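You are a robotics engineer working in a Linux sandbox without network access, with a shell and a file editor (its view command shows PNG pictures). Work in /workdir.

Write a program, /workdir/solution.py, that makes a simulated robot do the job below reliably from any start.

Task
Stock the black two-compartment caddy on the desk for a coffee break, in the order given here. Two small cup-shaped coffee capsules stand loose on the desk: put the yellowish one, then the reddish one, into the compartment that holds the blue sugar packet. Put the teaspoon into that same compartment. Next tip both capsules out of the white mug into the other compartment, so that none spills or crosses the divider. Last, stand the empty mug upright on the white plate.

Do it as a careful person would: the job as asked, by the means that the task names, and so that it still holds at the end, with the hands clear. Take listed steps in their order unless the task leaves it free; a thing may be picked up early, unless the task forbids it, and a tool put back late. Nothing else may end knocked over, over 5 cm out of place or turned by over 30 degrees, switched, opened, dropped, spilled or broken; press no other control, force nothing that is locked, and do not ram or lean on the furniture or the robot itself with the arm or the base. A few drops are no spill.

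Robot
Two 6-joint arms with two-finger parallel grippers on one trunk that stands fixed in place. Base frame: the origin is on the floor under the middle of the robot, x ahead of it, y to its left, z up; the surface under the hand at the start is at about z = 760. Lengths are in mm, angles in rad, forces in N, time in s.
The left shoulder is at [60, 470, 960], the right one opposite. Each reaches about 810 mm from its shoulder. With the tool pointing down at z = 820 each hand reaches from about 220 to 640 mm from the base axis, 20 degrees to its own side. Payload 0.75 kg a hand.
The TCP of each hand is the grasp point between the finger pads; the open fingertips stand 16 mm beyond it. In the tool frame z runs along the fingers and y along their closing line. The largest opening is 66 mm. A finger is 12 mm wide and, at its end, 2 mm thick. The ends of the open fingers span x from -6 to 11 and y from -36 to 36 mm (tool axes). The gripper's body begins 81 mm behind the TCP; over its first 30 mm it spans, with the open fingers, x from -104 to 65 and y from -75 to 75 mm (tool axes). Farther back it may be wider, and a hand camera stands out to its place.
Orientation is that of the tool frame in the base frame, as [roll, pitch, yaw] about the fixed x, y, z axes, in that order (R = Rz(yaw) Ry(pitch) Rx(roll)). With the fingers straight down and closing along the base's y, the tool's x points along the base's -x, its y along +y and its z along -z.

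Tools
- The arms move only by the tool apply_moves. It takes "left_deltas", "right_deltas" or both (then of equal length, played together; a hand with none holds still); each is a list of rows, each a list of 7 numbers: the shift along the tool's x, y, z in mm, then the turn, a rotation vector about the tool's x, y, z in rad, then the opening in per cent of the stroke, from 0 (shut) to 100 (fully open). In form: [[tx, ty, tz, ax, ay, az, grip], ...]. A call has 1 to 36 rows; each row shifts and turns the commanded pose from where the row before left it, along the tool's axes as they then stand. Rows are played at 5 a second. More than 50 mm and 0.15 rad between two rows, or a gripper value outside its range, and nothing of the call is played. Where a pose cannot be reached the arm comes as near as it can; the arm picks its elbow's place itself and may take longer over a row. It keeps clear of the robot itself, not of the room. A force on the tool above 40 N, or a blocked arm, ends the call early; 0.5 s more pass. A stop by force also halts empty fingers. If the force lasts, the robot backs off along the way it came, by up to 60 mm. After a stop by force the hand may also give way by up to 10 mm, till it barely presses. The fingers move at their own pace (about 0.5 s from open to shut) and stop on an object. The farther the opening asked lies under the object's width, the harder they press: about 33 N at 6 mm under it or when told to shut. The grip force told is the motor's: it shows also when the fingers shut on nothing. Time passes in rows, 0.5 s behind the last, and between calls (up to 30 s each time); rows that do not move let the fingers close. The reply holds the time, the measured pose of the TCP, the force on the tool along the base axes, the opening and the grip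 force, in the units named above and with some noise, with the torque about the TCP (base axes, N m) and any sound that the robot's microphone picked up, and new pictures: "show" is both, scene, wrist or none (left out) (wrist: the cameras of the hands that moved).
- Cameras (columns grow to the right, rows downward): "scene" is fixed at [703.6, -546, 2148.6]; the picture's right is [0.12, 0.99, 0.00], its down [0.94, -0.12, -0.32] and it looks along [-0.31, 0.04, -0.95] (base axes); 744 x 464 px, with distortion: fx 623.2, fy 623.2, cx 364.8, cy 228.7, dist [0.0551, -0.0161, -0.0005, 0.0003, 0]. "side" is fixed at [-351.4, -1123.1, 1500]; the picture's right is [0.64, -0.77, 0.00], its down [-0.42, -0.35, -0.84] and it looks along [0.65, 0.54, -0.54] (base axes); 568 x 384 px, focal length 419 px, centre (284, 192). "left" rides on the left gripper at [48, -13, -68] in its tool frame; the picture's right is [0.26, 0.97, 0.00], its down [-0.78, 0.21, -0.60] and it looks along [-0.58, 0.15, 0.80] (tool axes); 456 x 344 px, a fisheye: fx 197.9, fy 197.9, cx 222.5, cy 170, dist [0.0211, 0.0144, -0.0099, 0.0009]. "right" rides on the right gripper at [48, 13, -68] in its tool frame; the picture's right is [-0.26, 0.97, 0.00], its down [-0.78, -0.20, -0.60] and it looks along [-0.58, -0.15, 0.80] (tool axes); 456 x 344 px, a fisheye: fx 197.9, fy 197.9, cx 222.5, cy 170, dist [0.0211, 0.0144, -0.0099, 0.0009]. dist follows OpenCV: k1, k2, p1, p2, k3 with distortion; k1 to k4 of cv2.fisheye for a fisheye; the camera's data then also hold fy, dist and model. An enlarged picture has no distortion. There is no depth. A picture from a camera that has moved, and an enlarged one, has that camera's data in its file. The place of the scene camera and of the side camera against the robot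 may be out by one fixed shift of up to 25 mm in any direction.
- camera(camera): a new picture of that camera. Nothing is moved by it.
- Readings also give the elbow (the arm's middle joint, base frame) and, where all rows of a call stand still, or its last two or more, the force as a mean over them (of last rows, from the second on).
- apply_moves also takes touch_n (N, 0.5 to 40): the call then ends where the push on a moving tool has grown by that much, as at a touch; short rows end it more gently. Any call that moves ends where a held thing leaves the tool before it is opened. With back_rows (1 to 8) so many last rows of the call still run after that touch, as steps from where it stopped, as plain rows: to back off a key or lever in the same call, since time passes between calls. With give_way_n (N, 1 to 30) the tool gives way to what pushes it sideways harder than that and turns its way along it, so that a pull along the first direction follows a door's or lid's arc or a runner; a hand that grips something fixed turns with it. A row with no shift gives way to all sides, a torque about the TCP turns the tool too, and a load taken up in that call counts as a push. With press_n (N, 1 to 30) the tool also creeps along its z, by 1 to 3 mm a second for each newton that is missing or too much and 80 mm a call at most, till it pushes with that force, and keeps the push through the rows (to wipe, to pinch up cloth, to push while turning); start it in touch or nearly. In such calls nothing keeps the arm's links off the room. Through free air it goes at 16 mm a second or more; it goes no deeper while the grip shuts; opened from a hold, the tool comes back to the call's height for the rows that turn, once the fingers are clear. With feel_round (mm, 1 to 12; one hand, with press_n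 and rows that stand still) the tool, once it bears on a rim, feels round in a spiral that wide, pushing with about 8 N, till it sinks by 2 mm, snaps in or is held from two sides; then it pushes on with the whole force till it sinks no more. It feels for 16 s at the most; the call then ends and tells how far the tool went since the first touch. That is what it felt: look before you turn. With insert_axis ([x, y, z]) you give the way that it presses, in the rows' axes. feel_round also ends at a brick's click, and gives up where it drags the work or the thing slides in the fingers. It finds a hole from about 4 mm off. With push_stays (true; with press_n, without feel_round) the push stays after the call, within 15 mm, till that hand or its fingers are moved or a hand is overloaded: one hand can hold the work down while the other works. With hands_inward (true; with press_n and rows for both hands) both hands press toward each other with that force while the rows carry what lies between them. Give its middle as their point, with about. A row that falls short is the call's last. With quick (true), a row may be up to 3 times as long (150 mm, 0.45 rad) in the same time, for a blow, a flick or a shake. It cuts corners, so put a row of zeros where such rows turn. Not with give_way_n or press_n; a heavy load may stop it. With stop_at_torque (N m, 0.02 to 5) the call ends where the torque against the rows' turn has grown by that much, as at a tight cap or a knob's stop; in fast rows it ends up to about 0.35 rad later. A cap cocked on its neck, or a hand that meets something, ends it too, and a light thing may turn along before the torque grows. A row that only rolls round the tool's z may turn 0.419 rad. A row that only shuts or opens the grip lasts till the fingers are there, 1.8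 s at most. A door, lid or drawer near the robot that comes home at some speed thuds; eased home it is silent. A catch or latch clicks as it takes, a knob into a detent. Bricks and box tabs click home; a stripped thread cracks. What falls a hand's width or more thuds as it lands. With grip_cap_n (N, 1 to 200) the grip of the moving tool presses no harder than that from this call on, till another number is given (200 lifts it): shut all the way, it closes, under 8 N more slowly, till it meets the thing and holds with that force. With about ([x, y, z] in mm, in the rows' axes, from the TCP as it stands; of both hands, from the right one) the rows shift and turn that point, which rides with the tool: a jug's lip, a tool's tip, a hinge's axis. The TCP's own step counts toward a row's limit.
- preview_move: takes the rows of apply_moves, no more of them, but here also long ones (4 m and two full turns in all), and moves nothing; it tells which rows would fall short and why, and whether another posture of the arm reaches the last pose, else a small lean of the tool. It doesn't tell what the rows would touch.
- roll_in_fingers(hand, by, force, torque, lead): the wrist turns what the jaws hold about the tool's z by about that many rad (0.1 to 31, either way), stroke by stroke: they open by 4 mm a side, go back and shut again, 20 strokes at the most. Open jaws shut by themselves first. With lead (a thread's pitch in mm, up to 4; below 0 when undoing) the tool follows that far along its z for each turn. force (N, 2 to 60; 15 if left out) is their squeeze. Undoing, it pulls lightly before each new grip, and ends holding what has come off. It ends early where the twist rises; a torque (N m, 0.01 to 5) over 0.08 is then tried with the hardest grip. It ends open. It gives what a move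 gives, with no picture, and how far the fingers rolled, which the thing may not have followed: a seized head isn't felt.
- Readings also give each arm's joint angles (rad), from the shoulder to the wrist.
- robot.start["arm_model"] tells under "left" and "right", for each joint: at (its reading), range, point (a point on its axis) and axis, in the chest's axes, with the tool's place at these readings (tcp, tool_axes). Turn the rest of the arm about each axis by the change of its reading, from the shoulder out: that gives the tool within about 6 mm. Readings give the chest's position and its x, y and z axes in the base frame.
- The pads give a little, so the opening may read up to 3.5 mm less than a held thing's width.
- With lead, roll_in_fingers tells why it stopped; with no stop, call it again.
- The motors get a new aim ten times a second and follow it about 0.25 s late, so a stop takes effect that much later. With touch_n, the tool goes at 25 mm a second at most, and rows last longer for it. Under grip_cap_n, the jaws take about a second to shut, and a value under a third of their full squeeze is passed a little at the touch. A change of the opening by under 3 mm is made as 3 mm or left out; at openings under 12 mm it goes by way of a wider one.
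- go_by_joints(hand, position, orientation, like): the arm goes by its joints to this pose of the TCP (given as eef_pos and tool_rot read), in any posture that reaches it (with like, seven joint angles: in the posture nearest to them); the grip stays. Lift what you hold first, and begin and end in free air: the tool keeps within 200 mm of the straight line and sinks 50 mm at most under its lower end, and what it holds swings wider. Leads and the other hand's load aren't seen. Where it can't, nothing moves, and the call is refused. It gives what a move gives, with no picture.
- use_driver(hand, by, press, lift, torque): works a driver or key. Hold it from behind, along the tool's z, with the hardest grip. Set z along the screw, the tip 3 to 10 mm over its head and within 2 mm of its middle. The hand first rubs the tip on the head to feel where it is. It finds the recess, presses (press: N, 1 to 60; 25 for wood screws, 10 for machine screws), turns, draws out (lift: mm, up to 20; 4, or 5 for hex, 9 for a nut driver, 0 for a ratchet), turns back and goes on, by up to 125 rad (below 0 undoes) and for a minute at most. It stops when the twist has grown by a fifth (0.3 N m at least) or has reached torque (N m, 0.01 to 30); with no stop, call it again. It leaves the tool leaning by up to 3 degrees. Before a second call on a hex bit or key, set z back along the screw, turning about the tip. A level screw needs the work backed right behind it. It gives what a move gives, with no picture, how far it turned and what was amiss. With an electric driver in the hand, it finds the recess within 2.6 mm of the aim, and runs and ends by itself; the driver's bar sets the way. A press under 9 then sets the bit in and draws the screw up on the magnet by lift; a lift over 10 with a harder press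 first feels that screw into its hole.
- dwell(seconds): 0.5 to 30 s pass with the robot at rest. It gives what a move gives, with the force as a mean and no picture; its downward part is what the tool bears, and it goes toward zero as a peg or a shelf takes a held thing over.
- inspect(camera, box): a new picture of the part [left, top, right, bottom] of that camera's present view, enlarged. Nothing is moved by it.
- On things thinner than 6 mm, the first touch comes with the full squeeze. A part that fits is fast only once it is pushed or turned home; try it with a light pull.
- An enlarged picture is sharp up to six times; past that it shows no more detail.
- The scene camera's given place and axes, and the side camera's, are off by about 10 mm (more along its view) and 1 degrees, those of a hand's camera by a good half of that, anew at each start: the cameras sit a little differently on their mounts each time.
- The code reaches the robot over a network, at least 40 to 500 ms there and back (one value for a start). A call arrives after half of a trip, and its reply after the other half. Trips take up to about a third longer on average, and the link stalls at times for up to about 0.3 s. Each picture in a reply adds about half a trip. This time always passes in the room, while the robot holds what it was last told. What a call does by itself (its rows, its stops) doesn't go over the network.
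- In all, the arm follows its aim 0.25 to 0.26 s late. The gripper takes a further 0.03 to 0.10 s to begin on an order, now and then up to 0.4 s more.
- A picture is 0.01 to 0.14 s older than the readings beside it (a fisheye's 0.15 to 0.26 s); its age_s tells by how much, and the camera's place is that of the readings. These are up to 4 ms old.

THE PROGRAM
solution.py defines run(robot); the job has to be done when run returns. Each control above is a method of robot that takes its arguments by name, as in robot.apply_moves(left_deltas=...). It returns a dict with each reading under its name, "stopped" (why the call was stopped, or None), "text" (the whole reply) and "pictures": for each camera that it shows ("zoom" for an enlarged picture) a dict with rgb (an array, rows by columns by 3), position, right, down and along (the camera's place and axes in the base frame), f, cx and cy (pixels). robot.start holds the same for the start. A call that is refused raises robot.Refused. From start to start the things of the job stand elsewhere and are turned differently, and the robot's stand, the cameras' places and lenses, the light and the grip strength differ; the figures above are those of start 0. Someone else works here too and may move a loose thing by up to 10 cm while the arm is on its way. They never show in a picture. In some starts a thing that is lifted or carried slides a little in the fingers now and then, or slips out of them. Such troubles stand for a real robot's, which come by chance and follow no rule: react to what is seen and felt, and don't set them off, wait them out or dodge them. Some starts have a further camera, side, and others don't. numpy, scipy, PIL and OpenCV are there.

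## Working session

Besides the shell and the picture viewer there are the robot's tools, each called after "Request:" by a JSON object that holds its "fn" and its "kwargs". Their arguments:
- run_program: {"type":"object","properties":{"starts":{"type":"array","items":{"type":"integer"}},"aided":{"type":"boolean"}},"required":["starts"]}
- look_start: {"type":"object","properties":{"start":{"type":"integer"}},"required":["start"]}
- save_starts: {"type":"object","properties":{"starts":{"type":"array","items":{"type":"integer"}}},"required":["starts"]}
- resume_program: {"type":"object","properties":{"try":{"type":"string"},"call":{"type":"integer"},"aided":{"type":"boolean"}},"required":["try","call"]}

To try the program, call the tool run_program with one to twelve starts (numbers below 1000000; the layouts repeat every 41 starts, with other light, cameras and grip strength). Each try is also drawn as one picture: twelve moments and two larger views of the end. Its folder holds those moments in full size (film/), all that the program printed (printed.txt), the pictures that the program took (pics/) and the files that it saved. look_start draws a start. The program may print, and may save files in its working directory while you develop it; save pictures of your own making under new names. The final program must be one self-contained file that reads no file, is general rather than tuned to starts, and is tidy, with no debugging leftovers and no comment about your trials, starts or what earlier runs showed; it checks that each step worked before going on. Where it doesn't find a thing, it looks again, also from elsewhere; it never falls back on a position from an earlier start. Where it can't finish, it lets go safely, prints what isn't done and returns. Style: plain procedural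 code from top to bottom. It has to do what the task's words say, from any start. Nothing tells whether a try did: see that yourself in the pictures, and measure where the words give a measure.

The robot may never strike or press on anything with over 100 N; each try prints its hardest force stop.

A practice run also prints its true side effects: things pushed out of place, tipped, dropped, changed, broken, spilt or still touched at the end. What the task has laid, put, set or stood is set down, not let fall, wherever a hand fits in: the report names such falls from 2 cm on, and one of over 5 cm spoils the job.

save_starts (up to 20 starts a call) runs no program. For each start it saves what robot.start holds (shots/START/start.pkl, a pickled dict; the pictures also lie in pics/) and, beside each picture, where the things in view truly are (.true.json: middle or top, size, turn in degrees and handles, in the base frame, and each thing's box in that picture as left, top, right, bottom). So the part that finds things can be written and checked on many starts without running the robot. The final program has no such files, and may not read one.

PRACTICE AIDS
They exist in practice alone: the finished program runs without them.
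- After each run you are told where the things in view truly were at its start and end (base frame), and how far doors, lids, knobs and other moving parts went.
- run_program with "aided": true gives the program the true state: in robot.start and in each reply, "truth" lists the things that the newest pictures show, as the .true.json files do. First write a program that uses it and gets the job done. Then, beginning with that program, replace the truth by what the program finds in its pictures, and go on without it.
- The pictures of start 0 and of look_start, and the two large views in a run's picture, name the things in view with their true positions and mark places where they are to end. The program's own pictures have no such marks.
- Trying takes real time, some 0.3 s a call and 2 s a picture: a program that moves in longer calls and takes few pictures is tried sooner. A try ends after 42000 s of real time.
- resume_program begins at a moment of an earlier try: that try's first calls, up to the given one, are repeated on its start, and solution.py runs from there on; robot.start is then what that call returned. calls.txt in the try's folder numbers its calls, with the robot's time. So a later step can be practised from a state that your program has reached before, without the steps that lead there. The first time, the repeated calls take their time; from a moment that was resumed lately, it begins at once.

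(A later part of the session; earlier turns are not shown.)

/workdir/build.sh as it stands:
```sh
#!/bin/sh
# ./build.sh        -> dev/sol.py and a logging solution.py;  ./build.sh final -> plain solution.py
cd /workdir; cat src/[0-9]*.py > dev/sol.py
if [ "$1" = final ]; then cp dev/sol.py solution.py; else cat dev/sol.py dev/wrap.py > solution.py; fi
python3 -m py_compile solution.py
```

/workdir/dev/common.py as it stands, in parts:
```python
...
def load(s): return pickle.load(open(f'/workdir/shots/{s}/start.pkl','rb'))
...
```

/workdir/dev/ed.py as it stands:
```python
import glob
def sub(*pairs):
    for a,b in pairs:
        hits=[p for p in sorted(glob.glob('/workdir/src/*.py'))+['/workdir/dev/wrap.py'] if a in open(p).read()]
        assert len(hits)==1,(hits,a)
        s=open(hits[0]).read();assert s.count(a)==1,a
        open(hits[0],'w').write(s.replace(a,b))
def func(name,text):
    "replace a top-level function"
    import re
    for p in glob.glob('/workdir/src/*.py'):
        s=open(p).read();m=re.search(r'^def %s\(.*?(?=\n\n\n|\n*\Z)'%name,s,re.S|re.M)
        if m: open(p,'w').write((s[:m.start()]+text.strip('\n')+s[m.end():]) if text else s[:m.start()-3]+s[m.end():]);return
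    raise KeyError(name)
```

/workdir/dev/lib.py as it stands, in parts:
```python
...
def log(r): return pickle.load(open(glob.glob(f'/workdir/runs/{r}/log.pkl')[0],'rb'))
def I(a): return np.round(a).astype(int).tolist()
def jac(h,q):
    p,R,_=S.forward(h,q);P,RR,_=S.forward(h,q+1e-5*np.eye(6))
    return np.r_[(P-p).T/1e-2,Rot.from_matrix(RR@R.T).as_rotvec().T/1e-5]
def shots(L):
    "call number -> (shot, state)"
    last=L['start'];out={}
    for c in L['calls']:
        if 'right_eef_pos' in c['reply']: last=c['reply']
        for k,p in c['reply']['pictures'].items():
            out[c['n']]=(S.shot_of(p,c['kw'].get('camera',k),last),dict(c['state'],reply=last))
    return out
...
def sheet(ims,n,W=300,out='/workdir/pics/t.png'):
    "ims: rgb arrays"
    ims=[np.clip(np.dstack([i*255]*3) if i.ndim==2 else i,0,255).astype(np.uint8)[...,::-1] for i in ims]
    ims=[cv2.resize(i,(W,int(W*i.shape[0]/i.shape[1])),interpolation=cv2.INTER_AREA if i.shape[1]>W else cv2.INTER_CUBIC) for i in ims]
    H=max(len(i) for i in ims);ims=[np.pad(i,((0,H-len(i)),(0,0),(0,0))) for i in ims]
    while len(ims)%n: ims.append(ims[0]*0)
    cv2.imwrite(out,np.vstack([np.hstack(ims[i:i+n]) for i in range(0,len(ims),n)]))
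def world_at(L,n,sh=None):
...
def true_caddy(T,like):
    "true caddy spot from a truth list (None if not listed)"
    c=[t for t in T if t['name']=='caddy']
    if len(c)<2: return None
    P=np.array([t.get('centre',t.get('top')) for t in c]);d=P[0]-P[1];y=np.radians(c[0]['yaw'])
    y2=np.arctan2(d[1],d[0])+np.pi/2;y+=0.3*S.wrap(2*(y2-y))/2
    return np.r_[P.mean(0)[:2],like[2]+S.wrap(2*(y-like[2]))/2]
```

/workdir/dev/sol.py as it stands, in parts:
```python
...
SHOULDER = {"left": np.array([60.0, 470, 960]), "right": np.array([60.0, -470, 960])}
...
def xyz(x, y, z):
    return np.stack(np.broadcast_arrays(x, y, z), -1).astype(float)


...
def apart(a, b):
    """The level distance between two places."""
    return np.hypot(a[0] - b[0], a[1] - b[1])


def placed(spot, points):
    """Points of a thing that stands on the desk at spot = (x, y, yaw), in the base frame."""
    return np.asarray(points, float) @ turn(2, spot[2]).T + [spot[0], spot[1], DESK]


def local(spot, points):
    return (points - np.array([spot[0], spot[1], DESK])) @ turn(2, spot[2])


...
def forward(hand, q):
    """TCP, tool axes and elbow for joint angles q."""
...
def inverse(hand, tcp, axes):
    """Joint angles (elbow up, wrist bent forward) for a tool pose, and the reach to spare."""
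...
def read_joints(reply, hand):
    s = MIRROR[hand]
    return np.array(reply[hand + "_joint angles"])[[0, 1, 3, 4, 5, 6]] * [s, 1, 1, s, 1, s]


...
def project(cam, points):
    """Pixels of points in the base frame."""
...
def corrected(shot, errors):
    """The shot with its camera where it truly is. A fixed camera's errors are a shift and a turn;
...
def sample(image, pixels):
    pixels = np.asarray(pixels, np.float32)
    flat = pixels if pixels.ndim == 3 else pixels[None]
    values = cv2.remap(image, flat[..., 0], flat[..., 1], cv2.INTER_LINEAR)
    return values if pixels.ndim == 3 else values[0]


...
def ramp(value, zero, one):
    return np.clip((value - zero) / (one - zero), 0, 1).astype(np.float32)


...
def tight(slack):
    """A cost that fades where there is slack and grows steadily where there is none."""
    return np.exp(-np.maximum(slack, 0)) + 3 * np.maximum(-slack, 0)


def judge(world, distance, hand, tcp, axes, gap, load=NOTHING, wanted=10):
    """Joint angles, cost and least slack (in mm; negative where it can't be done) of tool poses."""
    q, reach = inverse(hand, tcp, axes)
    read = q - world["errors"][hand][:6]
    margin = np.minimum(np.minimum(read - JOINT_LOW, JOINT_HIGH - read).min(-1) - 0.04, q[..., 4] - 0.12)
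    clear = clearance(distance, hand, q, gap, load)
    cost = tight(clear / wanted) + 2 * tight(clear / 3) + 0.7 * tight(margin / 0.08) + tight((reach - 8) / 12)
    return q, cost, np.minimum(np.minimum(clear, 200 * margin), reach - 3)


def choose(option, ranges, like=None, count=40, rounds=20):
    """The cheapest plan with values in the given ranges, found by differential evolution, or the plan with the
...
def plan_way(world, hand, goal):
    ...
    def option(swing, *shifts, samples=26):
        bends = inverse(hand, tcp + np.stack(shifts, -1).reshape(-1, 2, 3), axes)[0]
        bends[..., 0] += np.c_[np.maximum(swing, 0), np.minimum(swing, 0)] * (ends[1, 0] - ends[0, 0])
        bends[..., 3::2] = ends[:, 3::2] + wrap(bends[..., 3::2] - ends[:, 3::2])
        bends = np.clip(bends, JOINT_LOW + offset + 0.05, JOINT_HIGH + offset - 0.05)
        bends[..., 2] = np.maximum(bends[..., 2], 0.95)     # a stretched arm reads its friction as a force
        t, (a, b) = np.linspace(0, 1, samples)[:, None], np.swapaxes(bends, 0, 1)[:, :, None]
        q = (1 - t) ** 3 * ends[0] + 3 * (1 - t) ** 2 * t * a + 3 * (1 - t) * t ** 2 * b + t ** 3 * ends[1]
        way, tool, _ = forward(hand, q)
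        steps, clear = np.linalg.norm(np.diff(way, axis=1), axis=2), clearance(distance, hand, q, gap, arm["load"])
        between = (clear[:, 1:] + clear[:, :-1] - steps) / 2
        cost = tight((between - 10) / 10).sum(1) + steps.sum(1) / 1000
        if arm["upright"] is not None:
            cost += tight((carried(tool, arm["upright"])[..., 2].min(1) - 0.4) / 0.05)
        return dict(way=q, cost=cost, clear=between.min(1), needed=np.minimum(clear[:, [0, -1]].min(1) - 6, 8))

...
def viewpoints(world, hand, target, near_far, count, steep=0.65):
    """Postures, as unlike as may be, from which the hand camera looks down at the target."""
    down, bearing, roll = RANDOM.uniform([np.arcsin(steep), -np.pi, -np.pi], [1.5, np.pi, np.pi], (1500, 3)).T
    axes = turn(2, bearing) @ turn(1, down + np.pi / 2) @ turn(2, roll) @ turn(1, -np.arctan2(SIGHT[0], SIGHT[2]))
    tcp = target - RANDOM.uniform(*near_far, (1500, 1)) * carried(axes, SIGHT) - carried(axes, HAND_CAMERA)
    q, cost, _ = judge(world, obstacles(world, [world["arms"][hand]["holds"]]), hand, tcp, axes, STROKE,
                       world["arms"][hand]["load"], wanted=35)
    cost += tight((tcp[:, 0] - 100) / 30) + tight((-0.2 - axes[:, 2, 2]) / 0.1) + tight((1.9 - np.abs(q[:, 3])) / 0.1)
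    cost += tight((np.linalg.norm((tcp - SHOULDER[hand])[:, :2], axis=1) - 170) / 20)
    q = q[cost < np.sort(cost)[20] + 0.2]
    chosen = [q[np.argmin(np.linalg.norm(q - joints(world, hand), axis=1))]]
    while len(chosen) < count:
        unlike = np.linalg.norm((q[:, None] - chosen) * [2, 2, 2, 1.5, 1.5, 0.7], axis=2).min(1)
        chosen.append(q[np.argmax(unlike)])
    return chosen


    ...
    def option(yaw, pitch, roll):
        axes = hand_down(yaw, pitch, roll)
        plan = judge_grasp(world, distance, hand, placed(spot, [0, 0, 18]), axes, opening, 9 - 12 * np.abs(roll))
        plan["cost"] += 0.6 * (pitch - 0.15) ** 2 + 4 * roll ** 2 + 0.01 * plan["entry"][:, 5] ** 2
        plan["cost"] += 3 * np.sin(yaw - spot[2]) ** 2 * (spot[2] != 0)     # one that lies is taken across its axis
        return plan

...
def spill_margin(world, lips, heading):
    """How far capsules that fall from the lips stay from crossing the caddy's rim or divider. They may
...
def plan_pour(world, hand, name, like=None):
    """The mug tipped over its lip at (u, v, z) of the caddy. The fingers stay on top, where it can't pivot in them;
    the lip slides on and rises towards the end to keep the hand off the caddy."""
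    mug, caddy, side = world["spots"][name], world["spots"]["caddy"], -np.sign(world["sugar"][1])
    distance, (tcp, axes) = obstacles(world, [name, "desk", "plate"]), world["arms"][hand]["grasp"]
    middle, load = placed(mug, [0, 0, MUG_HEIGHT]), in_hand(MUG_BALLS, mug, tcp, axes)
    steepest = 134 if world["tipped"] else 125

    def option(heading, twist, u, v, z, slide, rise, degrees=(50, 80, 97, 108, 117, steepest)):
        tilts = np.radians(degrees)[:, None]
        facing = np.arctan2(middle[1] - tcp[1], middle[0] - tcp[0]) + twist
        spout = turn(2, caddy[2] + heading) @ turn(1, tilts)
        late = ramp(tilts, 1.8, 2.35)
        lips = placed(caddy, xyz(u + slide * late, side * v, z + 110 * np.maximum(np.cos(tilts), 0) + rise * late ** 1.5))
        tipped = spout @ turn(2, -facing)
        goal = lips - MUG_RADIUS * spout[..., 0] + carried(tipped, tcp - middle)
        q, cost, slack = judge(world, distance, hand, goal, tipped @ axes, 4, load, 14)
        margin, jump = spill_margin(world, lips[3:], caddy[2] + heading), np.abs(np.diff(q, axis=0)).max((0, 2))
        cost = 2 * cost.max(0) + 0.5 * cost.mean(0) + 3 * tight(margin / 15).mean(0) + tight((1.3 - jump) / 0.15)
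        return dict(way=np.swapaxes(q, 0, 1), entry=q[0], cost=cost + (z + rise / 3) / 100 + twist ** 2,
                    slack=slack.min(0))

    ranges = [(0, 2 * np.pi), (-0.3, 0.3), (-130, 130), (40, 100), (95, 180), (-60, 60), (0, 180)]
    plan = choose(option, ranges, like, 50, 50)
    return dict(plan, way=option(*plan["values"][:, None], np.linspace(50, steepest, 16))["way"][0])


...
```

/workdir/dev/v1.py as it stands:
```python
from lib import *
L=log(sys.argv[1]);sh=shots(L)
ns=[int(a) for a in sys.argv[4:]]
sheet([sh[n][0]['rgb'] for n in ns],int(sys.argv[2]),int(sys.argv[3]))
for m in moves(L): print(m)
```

```bash
cd /workdir/dev && export OMP_NUM_THREADS=1; cat > t_fric.py <<'E'
from lib import *
rows=[];per={}
for f in sorted(sum([glob.glob('../runs/%s*/log.pkl'%a) for a in '029 036 037 050'.split()],[])):
    r=f.split('/')[2];L=log(r);T=[]
    for c in L['calls']:
        R=c['reply']
        if 'right_eef_pos' not in R: continue
        q=S.read_joints(R,'right');J=jac('right',q)
        F=np.array(R['right_wrist_force']);tau=J.T@np.r_[F,R['right_torque']]
        tcp,ax,_=S.forward('right',q);spare=S.inverse('right',tcp,ax)[1]
        mug=c['state']['arms']['right']['holds']=='mug'
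        rows.append([int(r[9:]),c['n'],mug,spare,q[2],np.linalg.norm(F),bool(R['stopped']),*tau,*q])
        if c['st'][0] in('travel','withdraw'): T.append(tau)
        if R['stopped'] and 'force' in R['stopped']: print(r,c['n'],c['st'],'spare %.0f q2 %.2f'%(spare,q[2]),np.round(tau,1),mug)
    per[r]=np.percentile(T,[3,97],axis=0)[:,:3]
    w=L['end'];print(r,I(w['spots']['caddy'][:2]),round(S.apart(w['spots']['caddy'],S.SHOULDER['right'])),np.round(per[r].T.ravel(),1),'min spare mug %.0f other %.0f'%tuple(min([a[3] for a in rows if a[0]==int(r[9:]) and a[2]==m] or [0]) for m in (1,0)))
np.save('/tmp/fric.npy',np.array(rows,float))
E
python t_fric.py
```

```text
029_start123 [398, -609] 365 [-1.1  1.1 -2.2  4.9 -4.3  7.1] min spare mug 66 other 66
029_start130 [437, -552] 386 [-1.2  1.7 -2.2  4.2 -5.1  7.6] min spare mug 49 other 50
029_start134 [547, -706] 541 [-1.9  2.3 -3.3  5.4 -5.1  6.4] min spare mug 55 other 49
029_start135 [426, -802] 495 [-2.   1.8 -2.2  4.3 -5.7  6.6] min spare mug 0 other 27
029_start136 [422, -505] 364 [-1.7  1.4 -2.2  3.8 -4.4  5.4] min spare mug 79 other 67
029_start138 33 ['set_down', 'stock'] spare 328 q2 2.38 [ 0.2 -0.4 -0.6  0.  -0.5 -0.1] False
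029_start138 63 ['reach', 'take'] spare 198 q2 1.86 [-0.  -1.2  0.  -0.1  0.4  0.1] False
029_start138 77 ['reach', 'take'] spare 273 q2 2.17 [ 0.2 -1.1  0.9  0.5 -1.  -0.1] False
029_start138 91 ['reach', 'take'] spare 207 q2 1.90 [ 0.3 -1.1 -0.3 -0.2  0.1 -0.1] False
029_start138 104 ['reach', 'take'] spare 282 q2 2.21 [ 0.6 -0.5 -1.3 -0.4 -0.4 -0. ] False
029_start138 117 ['reach', 'take'] spare 210 q2 1.92 [ 0.  -1.6 -2.7 -0.3 -1.1 -0.1] False
029_start138 [413, -581] 370 [-0.6  1.3 -2.6  3.6 -5.2  5.3] min spare mug 0 other 67
029_start142 [435, -755] 470 [-2.   1.6 -2.1  5.1 -5.3  6.5] min spare mug 69 other 32
029_start144 259 ['lower', 'touch_desk'] spare 367 q2 2.53 [ 0.7 -2.  -2.4 -0.1 -0.8 -0.1] False
029_start144 292 ['lower', 'touch_desk'] spare 371 q2 2.54 [ 0.5 -1.8 -1.9  0.  -0.7  0. ] False
029_start144 [415, -585] 373 [-2.5  2.1 -1.6  3.  -4.7  6.2] min spare mug 0 other 63
029_start145 [463, -592] 421 [-1.1  1.2 -2.6  5.4 -4.9  4.7] min spare mug 50 other 50
029_start146 [420, -33] 566 [-2.2  0.3 -1.6  3.3 -4.5  5.4] min spare mug 151 other 96
036_start138 [395, -563] 348 [-2.1  1.3 -2.4  4.3 -4.3  5.6] min spare mug 76 other 40
036_start148 [422, -741] 452 [-2.8  0.8 -2.6  4.3 -5.   5.8] min spare mug 83 other 44
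036_start150 [456, -25] 596 [-2.2  0.6 -1.3  3.4 -3.7  5.4] min spare mug 130 other 34
036_start151 [411, -530] 356 [-1.6  1.4 -1.9  3.8 -4.4  5.7] min spare mug 47 other 40
036_start152 [420, -515] 363 [-2.6  1.9 -1.9  4.3 -4.2  5.8] min spare mug 82 other 34
036_start153 [430, -123] 508 [-1.3  1.4 -1.2  2.7 -3.4  4.1] min spare mug 193 other 32
036_start157 [459, -47] 581 [-2.4  0.6 -1.8  3.7 -3.8  5.4] min spare mug 148 other 30
036_start159 [437, -529] 382 [-1.5  0.7 -2.2  4.1 -4.   5.1] min spare mug 58 other 38
036_start160 [503, -746] 522 [-0.5  1.7 -3.1  4.1 -4.1  5.8] min spare mug 50 other 44
036_start161 [453, -47] 577 [-2.5  0.5 -1.5  4.  -3.7  5.8] min spare mug 122 other 32
036_start162 [464, -739] 485 [-2.3  1.3 -2.1  4.  -4.9  5.3] min spare mug 64 other 54
036_start163 [420, -137] 490 [-1.4  0.5 -2.4  3.  -4.1  7. ] min spare mug 0 other 34
037_start163 [421, -134] 493 [-1.3  0.9 -1.5  2.9 -4.1  6. ] min spare mug 186 other 27
037_start164 [396, -613] 365 [-0.7  2.7 -1.9  4.4 -4.6  6.7] min spare mug 61 other 61
037_start165 [504, -685] 493 [-1.9  1.9 -3.   4.8 -5.   7.3] min spare mug 108 other 35
037_start166 [428, -530] 373 [-2.2  1.6 -2.2  4.1 -3.7  6. ] min spare mug 62 other 42
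037_start167 [433, -20] 585 [-2.3  1.3 -0.9  3.  -4.1  6.2] min spare mug 140 other 31
037_start168 [516, -748] 534 [-1.9  2.9 -3.1  3.9 -4.9  6.4] min spare mug 74 other 36
050_start174 [404, -84] 517 [-3.2  0.8 -1.2  2.8 -3.   4.9] min spare mug 196 other 34
050_start175 [545, -709] 540 [-1.3  3.2 -3.7  5.2 -5.2  5.7] min spare mug 56 other 29
050_start176 [420, -807] 494 [-1.1  3.4 -2.3  4.7 -5.6  5.4] min spare mug 24 other 35
050_start177 90 ['set_down', 'stock'] spare 294 q2 2.26 [-0.1 -1.1 -1.4 -0.1 -0.8  0.2] False
050_start177 [420, -503] 362 [-2.7  1.5 -2.1  3.9 -4.2  6.7] min spare mug 75 other 28
050_start178 [476, -762] 508 [-0.7  1.8 -3.   4.7 -5.   4.8] min spare mug 97 other 28
050_start179 [394, -566] 348 [-1.3  1.3 -2.2  4.6 -4.4  6.4] min spare mug 75 other 33
050_start180 123 ['tip_out'] spare 31 q2 0.84 [ 2.7  3.7  6.5 -0.7  4.5  0.1] True
050_start180 126 ['travel', 'park'] spare 23 q2 0.74 [ 2.6  4.9  8.1 -0.7  6.5  0. ] True
050_start180 128 ['travel', 'park'] spare 28 q2 0.80 [ 3.4  5.4  8.4 -0.7  6.1 -0. ] True
050_start180 135 ['tip_out'] spare 19 q2 0.70 [ 3.   4.1  7.3 -0.5  6.   0.1] True
050_start180 138 ['travel', 'park'] spare 16 q2 0.65 [ 3.2  5.1  6.9 -0.4  5.5  0. ] True
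050_start180 140 ['travel', 'clear_hands'] spare 19 q2 0.69 [ 3.   4.8  7.3 -0.5  5.9 -0. ] True
050_start180 142 ['travel', 'clear_hands'] spare 21 q2 0.73 [ 2.8  4.4  7.3 -0.6  5.6 -0. ] True
050_start180 144 ['travel', 'clear_hands'] spare 24 q2 0.76 [ 1.1 -0.3  0.7  0.1  1.2  0. ] True
050_start180 146 ['travel', 'clear_hands'] spare 28 q2 0.81 [ 2.8  4.9  7.7 -0.6  5.8  0. ] True
050_start180 148 ['travel', 'clear_hands'] spare 32 q2 0.85 [ 1.4  4.6  6.5 -0.8  4.4 -0. ] True
050_start180 [470, -775] 511 [-1.4  3.3 -1.5  5.4 -6.2  8.3] min spare mug 13 other 37
050_start181 [523, -698] 516 [-1.8  2.2 -2.5  4.2 -5.4  6.2] min spare mug 55 other 39
050_start182 [466, -716] 474 [-1.5  2.3 -3.4  4.6 -5.6  6.1] min spare mug 111 other 26
050_start183 [432, -758] 470 [-1.7  1.  -2.8  4.6 -5.3  6.1] min spare mug 75 other 47
050_start184 [486, -456] 426 [-0.9  2.1 -2.8  4.5 -5.1  7.7] min spare mug 50 other 40
050_start185 [415, -594] 376 [-1.8  1.3 -2.6  4.7 -4.5  5. ] min spare mug 74 other 29
```

```bash
cd /workdir/dev && export OMP_NUM_THREADS=1; cat > t_fric2.py <<'E'
from lib import *
A=np.load('/tmp/fric.npy');q=A[:,-6:];F=A[:,5];mug=A[:,2]>0;stop=A[:,6]>0
Js=np.array([jac('right',x) for x in q])
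s6=np.linalg.svd(Js[:,:3],compute_uv=False)[:,-1]*1000;s3=np.linalg.svd(Js[:,:3,:3],compute_uv=False)[:,-1]*1000
for name,x,bins in (('spare',A[:,3],[0,15,20,25,30,35,40,50,60,80,100,150,200,400]),('s6',s6,[0,60,80,100,120,140,160,180,200,220,250,400]),('s3',s3,[0,20,40,60,80,100,120,140,160,180,200,250,400])):
    print(name)
    for a,b in zip(bins,bins[1:]):
        m=(x>=a)&(x<b)
        if m.any(): print('  %d-%d n=%d med %.0f p90 %.0f max %.0f | mug n=%d max %.0f stops %d'%(a,b,m.sum(),np.median(F[m]),np.percentile(F[m],90),F[m].max(),(m&mug).sum(),F[m&mug].max(initial=0),(m&mug&stop).sum()))
E
python t_fric2.py; python v1.py 050_start180 4 400 109 117 119 122 | tail -0
```

```text
spare
  0-15 n=2 med 34 p90 36 max 37 | mug n=2 max 37 stops 0
  15-20 n=8 med 33 p90 37 max 38 | mug n=8 max 38 stops 3
  20-25 n=7 med 32 p90 36 max 36 | mug n=7 max 36 stops 3
  25-30 n=40 med 28 p90 32 max 36 | mug n=5 max 36 stops 2
  30-35 n=21 med 26 p90 29 max 33 | mug n=4 max 33 stops 2
  35-40 n=37 med 25 p90 30 max 30 | mug n=0 max 0 stops 0
  40-50 n=125 med 19 p90 29 max 32 | mug n=3 max 26 stops 0
  50-60 n=90 med 14 p90 26 max 29 | mug n=18 max 27 stops 0
  60-80 n=254 med 10 p90 24 max 28 | mug n=49 max 28 stops 0
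  80-100 n=171 med 9 p90 22 max 26 | mug n=38 max 20 stops 0
  100-150 n=331 med 9 p90 20 max 25 | mug n=43 max 23 stops 0
  150-200 n=1017 med 13 p90 16 max 27 | mug n=45 max 22 stops 0
  200-400 n=1230 med 8 p90 15 max 36 | mug n=299 max 30 stops 0
s6
  140-160 n=26 med 23 p90 31 max 32 | mug n=0 max 0 stops 0
  160-180 n=73 med 12 p90 29 max 36 | mug n=1 max 5 stops 0
  180-200 n=152 med 13 p90 30 max 38 | mug n=35 max 38 stops 7
  200-220 n=464 med 10 p90 22 max 36 | mug n=220 max 36 stops 3
  220-250 n=792 med 10 p90 22 max 31 | mug n=111 max 28 stops 0
  250-400 n=1843 med 11 p90 17 max 31 | mug n=171 max 27 stops 0
s3
  100-120 n=29 med 27 p90 33 max 38 | mug n=6 max 38 stops 2
  120-140 n=69 med 20 p90 33 max 36 | mug n=25 max 36 stops 6
  140-160 n=194 med 13 p90 29 max 36 | mug n=29 max 33 stops 2
  160-180 n=476 med 11 p90 25 max 31 | mug n=145 max 30 stops 0
  180-200 n=773 med 9 p90 21 max 27 | mug n=212 max 27 stops 0
  200-250 n=1809 med 11 p90 16 max 36 | mug n=121 max 22 stops 0Exception ignored on flushing sys.stdout:
BrokenPipeError: [Errno 32] Broken pipe
```

```bash
cd /workdir/dev && export OMP_NUM_THREADS=1; for r in ../runs/0{29,36,37,50}_*; do echo -n "$(basename $r | sed s/start//) "; grep -h -A3 "mug_has_slid (" $r/log.txt | grep "plan_pour" | head -1 | cut -c14-130; echo; done | grep cost; cat t_pour.py
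```

```text
029_123  cost 3.44 slack 16  [  3.17   0.11 -76.5   62.03 108.49  59.05 160.18]
029_130  cost 4.50 slack 14  [  3.59  -0.12 115.49  51.56 179.94 -57.09  38.34]
029_134  cost 4.03 slack 12  [  2.68  -0.25 -88.86  66.19 142.37   4.73  46.37]
029_136  cost 4.73 slack 12  [  3.64   0.25 115.14  50.44 180.   -48.67  37.9 ]
029_142  cost 4.64 slack 13  [  2.66  -0.23 -90.7   66.96 149.05   9.69  74.95]
029_145  cost 3.18 slack 14  [  3.2   -0.07 -75.08  64.2  107.08  14.79 110.63]
029_146  cost 2.78 slack 16  [  3.15  -0.04 -76.14  62.24 110.32  17.58  99.67]
036_138  cost 4.35 slack 14  [  3.46  -0.06  98.86  56.25 179.73 -37.38  41.14]
036_148  cost 4.55 slack 12  [  2.7   -0.29 -91.28  67.12 140.13  11.79  88.02]
036_150  cost 2.65 slack 17  [  3.08   0.02 -72.99  62.49 111.14   7.67  81.04]
036_151  cost 4.63 slack 13  [  3.59   0.18 115.01  50.3  179.92 -50.95  43.59]
036_152  cost 4.65 slack 13  [  3.61   0.15 115.35  50.33 179.92 -49.86  43.91]
036_153  cost 3.03 slack 16  [  3.06   0.06 -72.98  61.65 109.29  37.01 139.04]
036_157  cost 2.71 slack 16  [  3.07   0.07 -72.09  62.92 111.1    5.36  78.79]
036_159  cost 4.24 slack 12  [  3.28   0.06 -75.37  68.8  103.24  39.43 147.72]
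036_160  cost 5.18 slack 11  [  2.52  -0.21 -97.57  71.56 146.03   1.86  55.73]
036_161  cost 2.71 slack 16  [  3.07   0.05 -73.69  63.26 111.67  11.09  83.45]
036_162  cost 4.58 slack 12  [  2.68  -0.25 -92.83  66.41 140.57  14.93  90.47]
037_163  cost 3.12 slack 16  [  3.1    0.07 -73.48  61.81 108.09  42.92 152.44]
037_164  cost 3.41 slack 16  [  3.17   0.05 -75.03  62.33 105.66  59.2  163.63]
037_165  cost 3.44 slack 12  [  2.89   0.05 -77.67  64.32 113.18  16.63  89.74]
037_166  cost 4.60 slack 14  [  3.59  -0.07 113.66  51.63 179.77 -43.93  42.82]
037_167  cost 2.74 slack 17  [  3.14  -0.06 -74.08  61.14 111.77  19.3   94.37]
037_168  cost 3.80 slack 11  [  2.77  -0.04 -78.1   66.63 125.03  -5.75  56.83]
050_174  cost 2.94 slack 14  [  3.18  -0.01 -76.03  61.96 107.07  21.59 105.54]
050_175  cost 4.15 slack 10  [  2.68  -0.03 -80.67  69.46 125.75  -9.11  53.88]
050_176  cost 5.02 slack 10  [  3.73   0.3  126.52  63.4  135.64 -54.03  55.36]
050_177  cost 4.69 slack 12  [  3.62   0.2  114.56  50.45 179.98 -48.6   38.3 ]
050_178  cost 4.11 slack 11  [  2.79  -0.18 -79.63  64.7  130.78   6.04  78.97]
050_179  cost 3.93 slack 13  [  3.21   0.18 -71.97  63.48 108.45  50.74 174.75]
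050_180  cost 6.02 slack 10  [  3.85  -0.2  124.07  46.93 180.   -59.47  40.63]
050_181  cost 4.64 slack 13  [  2.65  -0.3  -93.36  68.98 143.99   8.99  74.25]
050_182  cost 3.72 slack 13  [  2.85  -0.14 -79.9   61.42 129.53  15.13 108.72]
050_183  cost 4.77 slack 11  [  2.64  -0.3  -93.62  68.07 142.04  11.24  78.89]
050_184  cost 4.68 slack 13  [  3.61   0.12 116.58  50.92 180.   -58.33  39.47]
050_185  cost 3.66 slack 15  [  3.2    0.09 -77.57  63.83 107.94  54.7  158.97]
from worlds import *
from multiprocessing import Pool
import os
def one(s):
        f='/tmp/w%d.pkl'%s
        if not os.path.exists(f): w=make(s);w.pop('robot');pickle.dump(w,open(f,'wb'))
        w=pickle.load(open(f,'rb'));o=''
        t=time.time();P=[];old=S.plan_pour
        def f(*a): r=old(*a);P.append((a[3][0],r));return r
        S.plan_pour=f;p=S.plan_mug_grasp(w,'right','mug');S.plan_pour=old
        q=[r for k,r in P if k is p['tcp']][0]
        o+='%d %s s%d m%s z%s %s %s q%s %s %.0fs\n'%(s,I(np.degrees(p['values'][:3])),q['slack'],I(q.get('margin',0)),I(q.get('lips',0)),I(np.degrees(q['values'][:2])),I(q['values'][[2,3,5]]),I(np.degrees(q['way'][-1,3:5])),[round(float(r['cost']),1) for k,r in P],time.time()-t)
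        return o.replace(', ',',')
if __name__=='__main__':
  for o in Pool(2).imap(one,[int(a) for a in sys.argv[1:]]): print(o,end='')
```

View /workdir/pics/t.png

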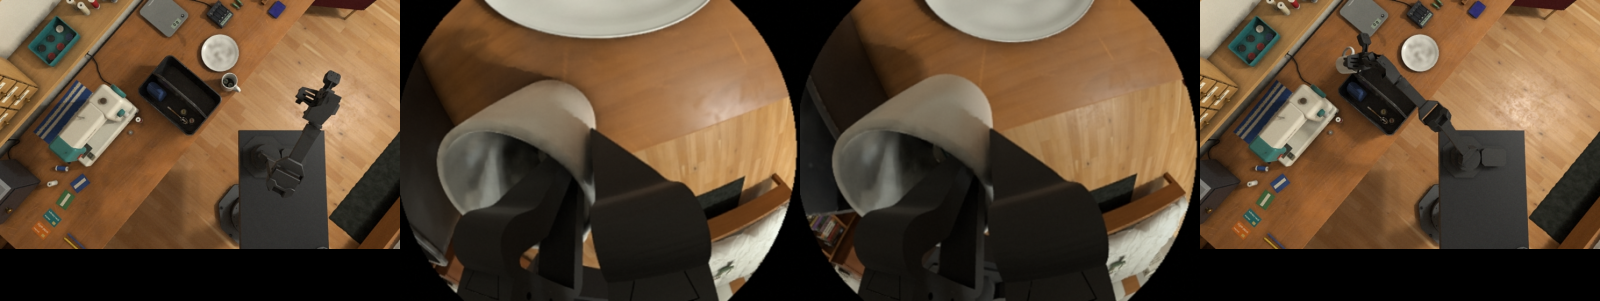

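```bash
cd /workdir/dev && export OMP_NUM_THREADS=1; cat > t_pour3.py <<'E'
from lib import *
import os
from multiprocessing import Pool
np.set_printoptions(precision=2,suppress=True,linewidth=200)
def get(r):
    f='/tmp/pw_%s.pkl'%r
    if not os.path.exists(f):
        L=log(r);n=[c['n'] for c in L['calls'] if c['st'][0]=='rim_edges'][1]
        pickle.dump(world_at(L,n+1),open(f,'wb'))
    return pickle.load(open(f,'rb'))
def one(r):
    w=get(r);o=''
    tcp,ax=w['arms']['right']['grasp'];o+='%s lean %.2f\n'%(r,ax[2,0])
    for k in range(int(os.environ.get('N',4))):
        t=time.time();p=S.plan_pour(w,'right','mug');sp=S.inverse('right',*S.forward('right',p['way'])[:2])[1]
        o+='  cost %.2f slack %.0f %s spare %s %.1fs\n'%(p['cost'],p['slack'],p['values'],I(sp[::3]),time.time()-t)
    return o
if __name__=='__main__':
    for o in Pool(2).imap(one,sys.argv[1:]): print(o,end='')
E
N=6 python t_pour3.py 050_start180 050_start176 036_start160 050_start184
```

```text
050_start180 lean -0.13
  cost 6.00 slack 9 [  3.81   0.07 113.67  50.41 179.99 -15.87  23.9 ] spare [15, 60, 98, 122, 134, 138] 1.0s
  cost 6.06 slack 9 [  3.82   0.02 115.97  49.48 180.   -25.36  31.39] spare [15, 59, 97, 120, 134, 143] 0.9s
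  cost 6.05 slack 8 [  3.77   0.19 110.71  52.31 180.   -31.99  20.81] spare [14, 61, 101, 126, 143, 155] 1.0s
  cost 7.43 slack 11 [  3.8   -0.11 116.48  59.96 168.31  -3.07  62.88] spare [24, 67, 103, 125, 132, 130] 1.0s
  cost 6.06 slack 8 [  3.78   0.18 111.65  51.12 180.   -31.26  21.87] spare [13, 59, 99, 124, 140, 151] 1.0s
  cost 6.02 slack 10 [  3.84  -0.18 123.71  47.04 180.   -58.35  40.14] spare [16, 59, 95, 117, 136, 159] 1.0s
050_start176 lean 0.01
  cost 5.04 slack 10 [  3.73   0.29 126.2   62.36 140.72 -57.52  48.39] spare [20, 64, 98, 118, 135, 156] 1.0s
  cost 5.00 slack 11 [  3.73   0.3  127.52  63.52 134.24 -55.37  59.15] spare [21, 64, 98, 117, 133, 153] 0.9s
  cost 5.00 slack 11 [  3.73   0.3  127.36  63.57 134.3  -56.73  59.1 ] spare [21, 64, 98, 117, 133, 154] 1.0s
  cost 5.01 slack 11 [  3.73   0.28 127.35  63.63 134.5  -55.03  58.92] spare [21, 64, 98, 117, 133, 154] 1.0s
  cost 5.16 slack 10 [  3.78   0.17 117.94  56.39 171.82 -44.2    1.5 ] spare [17, 62, 100, 123, 140, 154] 1.0s
  cost 5.03 slack 10 [  3.73   0.29 125.86  63.49 135.93 -51.14  55.69] spare [22, 65, 99, 118, 133, 152] 1.0s
036_start160 lean -0.07
  cost 5.01 slack 12 [  2.54  -0.29 -97.62  70.17 144.02   4.3   58.94] spare [207, 256, 296, 318, 321, 314] 1.0s
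  cost 5.01 slack 12 [  2.54  -0.3  -97.68  70.14 143.81   4.31  59.48] spare [207, 255, 296, 318, 320, 314] 1.0s
  cost 5.05 slack 13 [  2.55  -0.3  -97.58  69.69 144.77   6.46  66.97] spare [206, 256, 297, 319, 322, 315] 1.0s
  cost 5.00 slack 12 [  2.55  -0.3  -97.38  70.13 143.58   4.04  59.14] spare [207, 256, 296, 318, 321, 314] 1.0s
  cost 5.01 slack 12 [  2.55  -0.29 -96.89  69.89 144.16   4.17  58.53] spare [206, 255, 296, 318, 321, 314] 0.9s
  cost 5.03 slack 12 [  2.55  -0.3  -96.24  68.87 148.72   4.73  59.21] spare [203, 252, 294, 316, 320, 313] 0.9s
050_start184 lean 0.03
  cost 4.67 slack 13 [  3.62   0.22 115.72  50.39 180.   -55.89  38.76] spare [71, 118, 158, 182, 201, 222] 1.0s
  cost 4.68 slack 13 [  3.63   0.01 117.46  50.32 179.98 -55.97  37.93] spare [72, 119, 159, 184, 204, 224] 1.0s
  cost 4.71 slack 13 [  3.63  -0.03 112.07  52.92 180.   -35.54  38.01] spare [77, 125, 165, 190, 206, 218] 1.0s
  cost 4.67 slack 13 [  3.61   0.22 115.77  50.37 179.98 -56.38  39.44] spare [71, 119, 159, 183, 202, 223] 1.0s
  cost 4.69 slack 13 [  3.63  -0.12 116.28  50.58 180.   -54.74  39.39] spare [76, 123, 164, 190, 209, 230] 0.9s
  cost 4.67 slack 13 [  3.61   0.22 115.56  50.51 179.98 -53.8   40.22] spare [72, 119, 159, 184, 202, 222] 0.9s
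```

```bash
cd /workdir/dev && export OMP_NUM_THREADS=1; python - <<'E'
import numpy as np,glob,collections
A=np.load('/tmp/fric.npy');C=collections.defaultdict(list)
for a in A[(A[:,3]<40)&(A[:,2]==0)]:
    f=sorted(glob.glob('../runs/0[235][9670]_start%d/log.txt'%a[0]))
    for g in f[-1:]:
        l=[l for l in open(g) if l.startswith('%d '%a[1])]
        if l: C[l[0].split()[1]].append((int(a[0]),int(a[3]),int(a[5])))
for k,v in C.items(): print(k,len(v),v[:30])
E
python - <<'E'
from ed import *
sub(('''    def option(heading, twist, u, v, z, slide, rise, degrees=(50, 80, 97, 108, 117, steepest)):''',
'''    def option(heading, twist, u, v, z, back, slide, rise, degrees=(50, 80, 97, 108, 117, steepest)):'''),
('''        late = ramp(tilts, 1.8, 2.35)
        lips = placed(caddy, xyz(u + slide * late, side * v, z + 110 * np.maximum(np.cos(tilts), 0) + rise * late ** 1.5))
''','''        early, late = np.maximum(np.cos(tilts), 0), ramp(tilts, 1.8, 2.35)
        lips = placed(caddy, xyz(u - back * early + slide * late, side * v, z + 110 * early + rise * late ** 1.5))
'''),
('''        return dict(way=np.swapaxes(q, 0, 1), entry=q[0], cost=cost + (z + rise / 3) / 100 + twist ** 2,
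                    slack=slack.min(0))
''','''        cost += (z + rise / 3 + back / 10) / 100 + twist ** 2 + strain(q).max(0)
        return dict(way=np.swapaxes(q, 0, 1), entry=q[0], cost=cost, slack=slack.min(0))
'''),
('(95, 180), (-60, 60), (0, 180)]','(95, 180), (0, 160), (-60, 60), (0, 180)]'),
('choose(option, ranges, like, 50, 50)','choose(option, ranges, like, 60, 60)'),
('''def judge(world, distance''','''def strain(q):
    """A cost for a stretched arm, which reads the friction of its joints as a large force."""
    return tight((q[..., 2] - 0.9) / 0.07)


def judge(world, distance'''),
("np.maximum(bends[..., 2], 0.95)     # a stretched arm reads its friction as a force","np.maximum(bends[..., 2], 1.0)"),
("axis=1) - 170) / 20)\n","axis=1) - 170) / 20) + strain(q)\n"))
E
cd .. && ./build.sh && cd dev && N=4 python t_pour3.py 050_start180 050_start176 036_start160 050_start184
```

```text
sights<find_small 4 [(135, 28, 32), (135, 28, 30), (135, 28, 22), (135, 29, 24)]
sharpen<search 12 [(135, 28, 30), (135, 28, 15), (135, 28, 23), (135, 28, 6), (135, 29, 22), (135, 29, 26), (135, 29, 26), (135, 28, 30), (135, 29, 10), (135, 29, 3), (135, 29, 2), (163, 34, 24)]
travel<sights 5 [(135, 26, 32), (135, 28, 27), (135, 28, 31), (135, 29, 19), (135, 29, 28)]
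travel<hover 2 [(142, 32, 22), (165, 35, 28)]
withdraw<take 2 [(142, 32, 21), (165, 35, 9)]
travel<calibrate 32 [(138, 39, 5), (150, 33, 26), (150, 37, 23), (151, 39, 23), (152, 34, 25), (153, 32, 26), (157, 38, 27), (157, 30, 6), (159, 37, 25), (161, 31, 7), (163, 27, 28), (163, 31, 26), (165, 37, 30), (165, 39, 29), (167, 33, 28), (167, 30, 28), (167, 31, 27), (168, 35, 27), (174, 37, 8), (174, 33, 25), (175, 28, 19), (175, 39, 7), (175, 35, 8), (176, 37, 29), (176, 35, 6), (177, 28, 30), (179, 32, 28), (180, 37, 28), (180, 36, 27), (181, 38, 25)]
<genexpr><shift_of 1 [(163, 34, 25)]
set_fingers<take 12 [(163, 33, 27), (165, 36, 30), (165, 36, 30), (165, 39, 22), (165, 39, 22), (176, 39, 26), (176, 39, 9), (176, 39, 9), (178, 30, 26), (178, 29, 14), (178, 29, 28), (178, 29, 28)]
rim_edges<mug_has_slid 1 [(163, 36, 25)]
tip_out 1 [(163, 35, 26)]
reach<take 5 [(165, 36, 9), (165, 38, 4), (165, 37, 29), (176, 38, 29), (178, 27, 30)]
lower<touch_desk 12 [(165, 39, 30), (176, 38, 5), (176, 38, 24), (176, 38, 29), (176, 39, 13), (176, 39, 6), (178, 29, 21), (178, 29, 29), (178, 28, 31), (178, 29, 30), (178, 29, 20), (178, 29, 4)]
050_start180 lean -0.13
  cost 8.45 slack 2 [  1.68   0.3  -19.22  40.01 179.63   1.89  48.59   8.9 ] spare [57, 72, 84, 88, 78, 55] 1.4s
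  cost 6.09 slack 10 [  3.81  -0.15 122.71  48.24 179.73  62.94 -55.88  40.96] spare [54, 86, 109, 121, 140, 162] 1.4s
  cost 6.41 slack 9 [  3.77   0.21 116.85  48.75 179.63  60.47 -38.71  31.84] spare [44, 78, 104, 120, 138, 153] 1.4s
  cost 5.86 slack 5 [   3.62    0.3  -129.14   90.85  102.17   39.49   -7.71   10.55] spare [279, 319, 346, 353, 351, 336] 1.4s
050_start176 lean 0.01
  cost 5.27 slack 12 [  3.68   0.07 117.95  52.29 179.98  62.58 -60.    29.72] spare [58, 95, 123, 139, 161, 186] 1.3s
  cost 5.27 slack 12 [  3.68   0.06 117.3   52.19 179.93  61.56 -56.48  29.54] spare [58, 95, 123, 139, 161, 184] 1.3s
  cost 5.27 slack 12 [  3.67   0.06 117.27  52.45 179.96  62.34 -59.86  29.52] spare [59, 96, 124, 140, 163, 187] 1.4s
  cost 5.35 slack 12 [  3.69   0.07 112.92  54.26 179.23  52.65 -25.8   26.89] spare [56, 94, 124, 141, 156, 165] 1.3s
036_start160 lean -0.07
  cost 4.91 slack 12 [  2.58  -0.3  -93.36  68.   148.69 124.8    5.15  58.47] spare [270, 299, 315, 318, 322, 315] 1.4s
  cost 4.84 slack 10 [  2.59  -0.3  -87.85  68.55 138.55 128.67  -4.79  48.83] spare [273, 301, 314, 314, 319, 314] 1.3s
  cost 4.83 slack 10 [  2.58  -0.3  -88.15  68.99 138.92 121.7   -5.25  48.56] spare [270, 298, 313, 314, 319, 315] 1.4s
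  cost 4.85 slack 10 [  2.59  -0.29 -88.64  68.8  139.61 149.24  -2.88  48.89] spare [285, 309, 318, 316, 320, 315] 1.3s
050_start184 lean 0.03
  cost 4.65 slack 13 [  3.59   0.18 114.52  50.68 179.85  48.72 -49.2   42.28] spare [102, 141, 171, 189, 207, 224] 1.4s
  cost 4.43 slack 13 [  3.3    0.23 -75.21  72.14 111.29 109.29  26.55 123.56] spare [330, 363, 383, 383, 377, 368] 1.4s
  cost 4.70 slack 13 [  3.62   0.11 113.79  53.04 180.    36.79 -42.53  38.63] spare [94, 135, 167, 186, 203, 217] 1.4s
  cost 4.67 slack 13 [  3.6   -0.02 114.37  51.51 180.    39.55 -45.94  40.65] spare [99, 140, 173, 192, 210, 227] 1.3s
```

```bash
cd /workdir/dev && export OMP_NUM_THREADS=1; python - <<'E'
from ed import *
sub(('''    ranges = [(0, 2 * np.pi), (-0.3, 0.3), (-130, 130), (40, 100), (95, 180), (0, 160), (-60, 60), (0, 180)]
    plan = choose(option, ranges, like, 60, 60)
''','''    halves = [[(0, 2 * np.pi), (-0.3, 0.3), u, (40, 100), (95, 180), (0, 160), (-60, 60), (0, 180)]
              for u in ((-130, -40), (40, 130))]
    plan = min((choose(option, ranges, like, 50, 60) for ranges in halves), key=lambda plan: plan["cost"])
'''))
E
cd .. && ./build.sh && cd dev && cat > t_pour4.py <<'E'
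from t_pour3 import *
def one(r):
    try: w=get(r)
    except IndexError: return ''
    P=sorted([S.plan_pour(w,'right','mug') for k in range(4)],key=lambda p:p['cost'])
    return '%s %s slack%s best %s worst %s\n'%(r[9:],np.array([p['cost'] for p in P]),I([p['slack'] for p in P]),I(P[0]['values']*[57,57,1,1,1,1,1,1]),I(P[-1]['values']*[57,57,1,1,1,1,1,1]) if P[-1]['cost']>P[0]['cost']+.2 else '')
R=[f.split('/')[2] for f in sorted(sum([glob.glob('../runs/%s*'%a) for a in '029 036 037 050'.split()],[]))]
for o in Pool(2).imap(one,R): print(o.replace(', ',','),end='')
E
time python t_pour4.py
```

```text
123 [3.41 3.41 3.41 3.41] slack[15,15,15,16] best [181,4,-77,62,107,58,58,160] worst 
130 [3.96 3.97 3.98 3.98] slack[14,15,15,15] best [184,4,-74,67,107,160,38,149] worst 
134 [3.76 3.79 3.85 3.88] slack[12,13,13,13] best [158,5,-78,66,118,157,6,58] worst 
136 [4.72 4.73 4.74 4.75] slack[13,13,12,13] best [206,14,115,50,180,32,-52,40] worst 
142 [4.53 4.53 4.54 4.57] slack[12,12,12,14] best [153,-15,-91,67,140,92,10,82] worst 
145 [3.15 3.16 3.17 3.17] slack[16,17,16,14] best [180,0,-76,62,110,64,39,133] worst 
146 [2.78 2.78 2.79 2.79] slack[16,16,16,16] best [179,-3,-77,62,110,0,20,98] worst 
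138 [3.76 3.76 3.76 3.76] slack[14,14,14,14] best [183,6,-70,64,105,159,60,178] worst 
148 [4.51 4.51 4.51 4.52] slack[12,12,12,12] best [155,-16,-91,67,140,94,13,90] worst 
150 [2.65 2.65 2.66 2.67] slack[17,17,17,19] best [175,2,-73,63,111,1,7,80] worst 
151 [4.42 4.44 4.44 4.46] slack[13,14,14,14] best [183,8,-76,61,180,160,60,49] worst 
152 [4.57 4.57 4.58 4.58] slack[14,13,13,12] best [185,16,-74,69,113,160,54,164] worst 
153 [3.03 3.03 3.03 3.04] slack[15,16,16,16] best [174,4,-74,62,109,1,39,140] worst 
157 [2.69 2.69 2.7  2.77] slack[16,16,16,16] best [175,3,-73,62,110,0,8,79] worst 
159 [4.04 4.04 4.07 4.07] slack[15,14,16,16] best [184,7,-74,67,107,160,45,157] worst 
160 [4.83 4.85 4.91 4.91] slack[10,10,12,12] best [147,-17,-88,69,139,134,-5,48] worst 
161 [2.71 2.71 2.72 2.74] slack[16,16,15,16] best [175,3,-74,62,110,0,12,86] worst 
162 [4.46 4.46 4.46 4.48] slack[12,12,12,12] best [154,-14,-90,65,140,127,13,91] worst 
163 [3.08 3.08 3.09 3.11] slack[15,15,15,16] best [177,1,-76,61,108,0,47,145] worst 
164 [3.39 3.39 3.39 3.39] slack[16,16,16,16] best [180,5,-75,62,106,78,60,163] worst 
165 [3.3  3.31 3.34 3.38] slack[15,15,13,13] best [170,7,-75,62,109,157,34,134] worst 
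166 [4.29 4.29 4.39 4.4 ] slack[15,15,14,16] best [184,12,-76,67,110,160,60,170] worst 
167 [2.74 2.74 2.74 2.81] slack[17,16,17,17] best [179,-3,-74,62,112,0,17,95] worst 
168 [3.43 3.46 3.46 3.46] slack[13,14,13,13] best [163,6,-75,64,115,160,4,61] worst 
174 [2.95 2.97 2.97 2.97] slack[16,15,16,15] best [179,4,-75,61,108,0,45,135] worst 
175 [3.83 3.83 3.83 3.84] slack[11,11,12,11] best [158,-3,-79,65,124,160,-5,58] worst 
176 [5.27 5.27 5.27 5.35] slack[13,12,12,12] best [210,3,118,53,180,62,-59,30] worst 
177 [4.68 4.69 4.71 4.74] slack[13,13,12,12] best [206,11,115,51,180,33,-48,40] worst 
178 [3.83 3.85 3.86 3.86] slack[11,13,12,13] best [164,3,-78,63,113,158,21,96] worst 
179 [3.82 3.82 3.82 3.98] slack[15,15,13,15] best [182,12,-68,63,116,157,60,168] worst 
180 [6.04 6.05 6.1  6.11] slack[10,10,10,11] best [218,-8,124,47,180,64,-60,40] worst 
181 [4.46 4.46 4.47 4.47] slack[14,14,14,14] best [154,-16,-90,67,144,159,9,73] worst 
182 [3.58 3.59 3.59 3.59] slack[14,14,14,14] best [167,6,-77,61,115,158,34,130] worst 
183 [4.72 4.72 4.72 4.75] slack[12,11,11,13] best [151,-17,-93,68,142,67,10,79] worst 
184 [4.33 4.33 4.33 4.37] slack[13,13,13,13] best [188,6,-76,71,108,160,26,130] worst 
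185 [3.55 3.55 3.55 3.55] slack[16,16,16,16] best [180,6,-76,63,109,159,60,162] worst 
real	2m43.504s
user	5m16.299s
sys	0m5.377s
```

```bash
cd /workdir/dev && export OMP_NUM_THREADS=1; python - <<'E'
from ed import *
sub(('degrees=(50, 80, 97,','degrees=(50, 65, 80, 97,'),('spill_margin(world, lips[3:]','spill_margin(world, lips[4:]'))
E
cd ..; ./build.sh; ls runs/050_start179 runs/050_start179/film; cat runs/050_start179/printed.txt; grep -ril "dropped" runs/050_start179 runs/040_start173 | head; grep -v "find_large\|survey\|calibrate" runs/050_start177/log.txt | cut -c1-240 | sed -n '/^8[0-9] /,/^9[6-9] /p' | head -50
```

```text
runs/050_start179:
calls.txt
film
film.png
log.pkl
log.txt
pics
printed.txt
solution.py

runs/050_start179/film:
00_0s.png
01_13s.png
02_44s.png
03_69s.png
04_86s.png
05_113s.png
06_129s.png
07_159s.png
08_183s.png
09_211s.png
10_243s.png
11_270s.png
80 lower<touch_desk r t183 rows3 at[-144, 282, 18] gap39.6/0N F[-11, -11, 14]
81 lower<touch_desk r t184 rows2 at[-144, 282, 18] gap38.9/0N F[-18, -17, 26]
82 lower<touch_desk r t185 rows2 at[-140, 285, 19] gap40.0/0N F[-4, -5, 0]
83 set_fingers<take r t187 rows4 at[-140, 285, 19] gap5.4/33N F[-5, -4, 1]
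84 set_fingers<take r t188 rows4 at[-140, 285, 19] gap5.4/32N F[-6, -4, 0]
85 withdraw<take r t191 rows9 at[-157, 285, 87] gap5.4/33N F[0, -1, -12]
    mug_has_slid 
    plan_spoon_release cost 3.18 slack 4 [-65, 81, 43] [-64.99  80.68  -0.6   -0.     0.    -0.02   7.3 ]
86 travel<hover r t196 rows14 at[-67, 85, 184] gap5.4/32N F[1, 1, 6]
    mug_has_slid 
87 <genexpr><shift_of
88 reach<set_down r t198 rows9 at[-63, 79, 74] gap5.4/33N F[-1, 0, 10]
89 reach<set_down r t199 rows2 at[-62, 78, 73] gap5.4/33N F[0, -4, 18]
90 set_down<stock r t200 rows7 at[-56, 79, 73] gap5.4/33N F[2, 1, 1] STOP stopped in row 4 (right hand): the force on the tool passed its limit at 47 N (the readings are from after the stop); the commanded pose is now the measured one
91 set_down<stock
    TROUBLE the arm was stopped
92 withdraw<travel r t206 rows12 at[-69, 84, 181] gap5.4/33N F[0, 0, -10]
93 travel<park r t212 rows24 at[-321, -242, 379] gap5.4/32N F[0, 10, -9]
    plan_spoon_release cost 3.26 slack 4 [-70, 80, 46] [-69.96  79.6    0.65  -0.    -0.05  -0.05   8.  ]
95 travel<hover r t221 rows36 at[-74, 81, 245] gap5.4/33N F[1, 0, 6]
96 travel<hover r t222 rows3 at[-70, 72, 194] gap5.4/34N F[1, 1, 8]
```

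```bash
cd /workdir/dev && export OMP_NUM_THREADS=1; cat > t177.py <<'E'
from lib import *
L=log('050_start177');sh=shots(L);w=L['end'];ims=[]
for n in list(sh)[1:11]:
    c=S.corrected(sh[n][0],w['errors'])
    e=S.local(w['spots']['caddy'],c['position'])
    if abs(e[1])<120: continue
    u,z=np.meshgrid(np.arange(-200,200),np.arange(240,60,-1))
    im=S.sample(c['rgb'].astype(np.float32),S.project(c,S.placed(w['spots']['caddy'],S.xyz(u,4*np.sign(e[1]),z))))
    im=255*(im/255)**.5;im[240-153,::6]=[255,0,0];im[30,::6]=[0,255,0];im[::6,200-62]=[255,0,0];ims.append(im)
sheet(ims[:4],2,600)
for n in (87,88,89,90,91,92,94):
    T=L['calls'][n-1]['reply'].get('truth',[]);tc=true_caddy(T,w['spots']['caddy'])
    print(n,tc,L['calls'][n-1]['state']['spots']['caddy'],[I(S.local(tc,np.array(t['centre']))) for t in T if t['name']=='teaspoon' and tc is not None],L['calls'][n-1]['reply'].get('right_torque'))
E
python t177.py
```

```text
87 [ 418.   -505.5    -0.07] [ 420.48 -502.63   -0.06] [[-62, 84, 170]] None
88 [ 418.   -505.5    -0.07] [ 420.48 -502.63   -0.06] [[-59, 79, 60]] [-0.46, 0.25, -0.05]
89 [ 418.   -505.5    -0.07] [ 420.48 -502.63   -0.06] [[-58, 78, 59]] [-0.81, 0.23, 0.1]
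90 [ 418.   -505.5    -0.07] [ 420.48 -502.63   -0.06] [[-52, 79, 59]] [-0.37, -0.52, -0.21]
91 [ 418.   -505.5    -0.07] [ 420.48 -502.63   -0.06] [[-52, 79, 59]] [-0.33, -0.48, -0.23]
92 [ 418.   -505.5    -0.07] [ 420.48 -502.63   -0.06] [[-65, 84, 167]] [0.03, -0.39, 0.04]
94 [ 418.   -505.5    -0.07] [ 420.48 -502.63   -0.06] [[-317, -245, 367]] None
```

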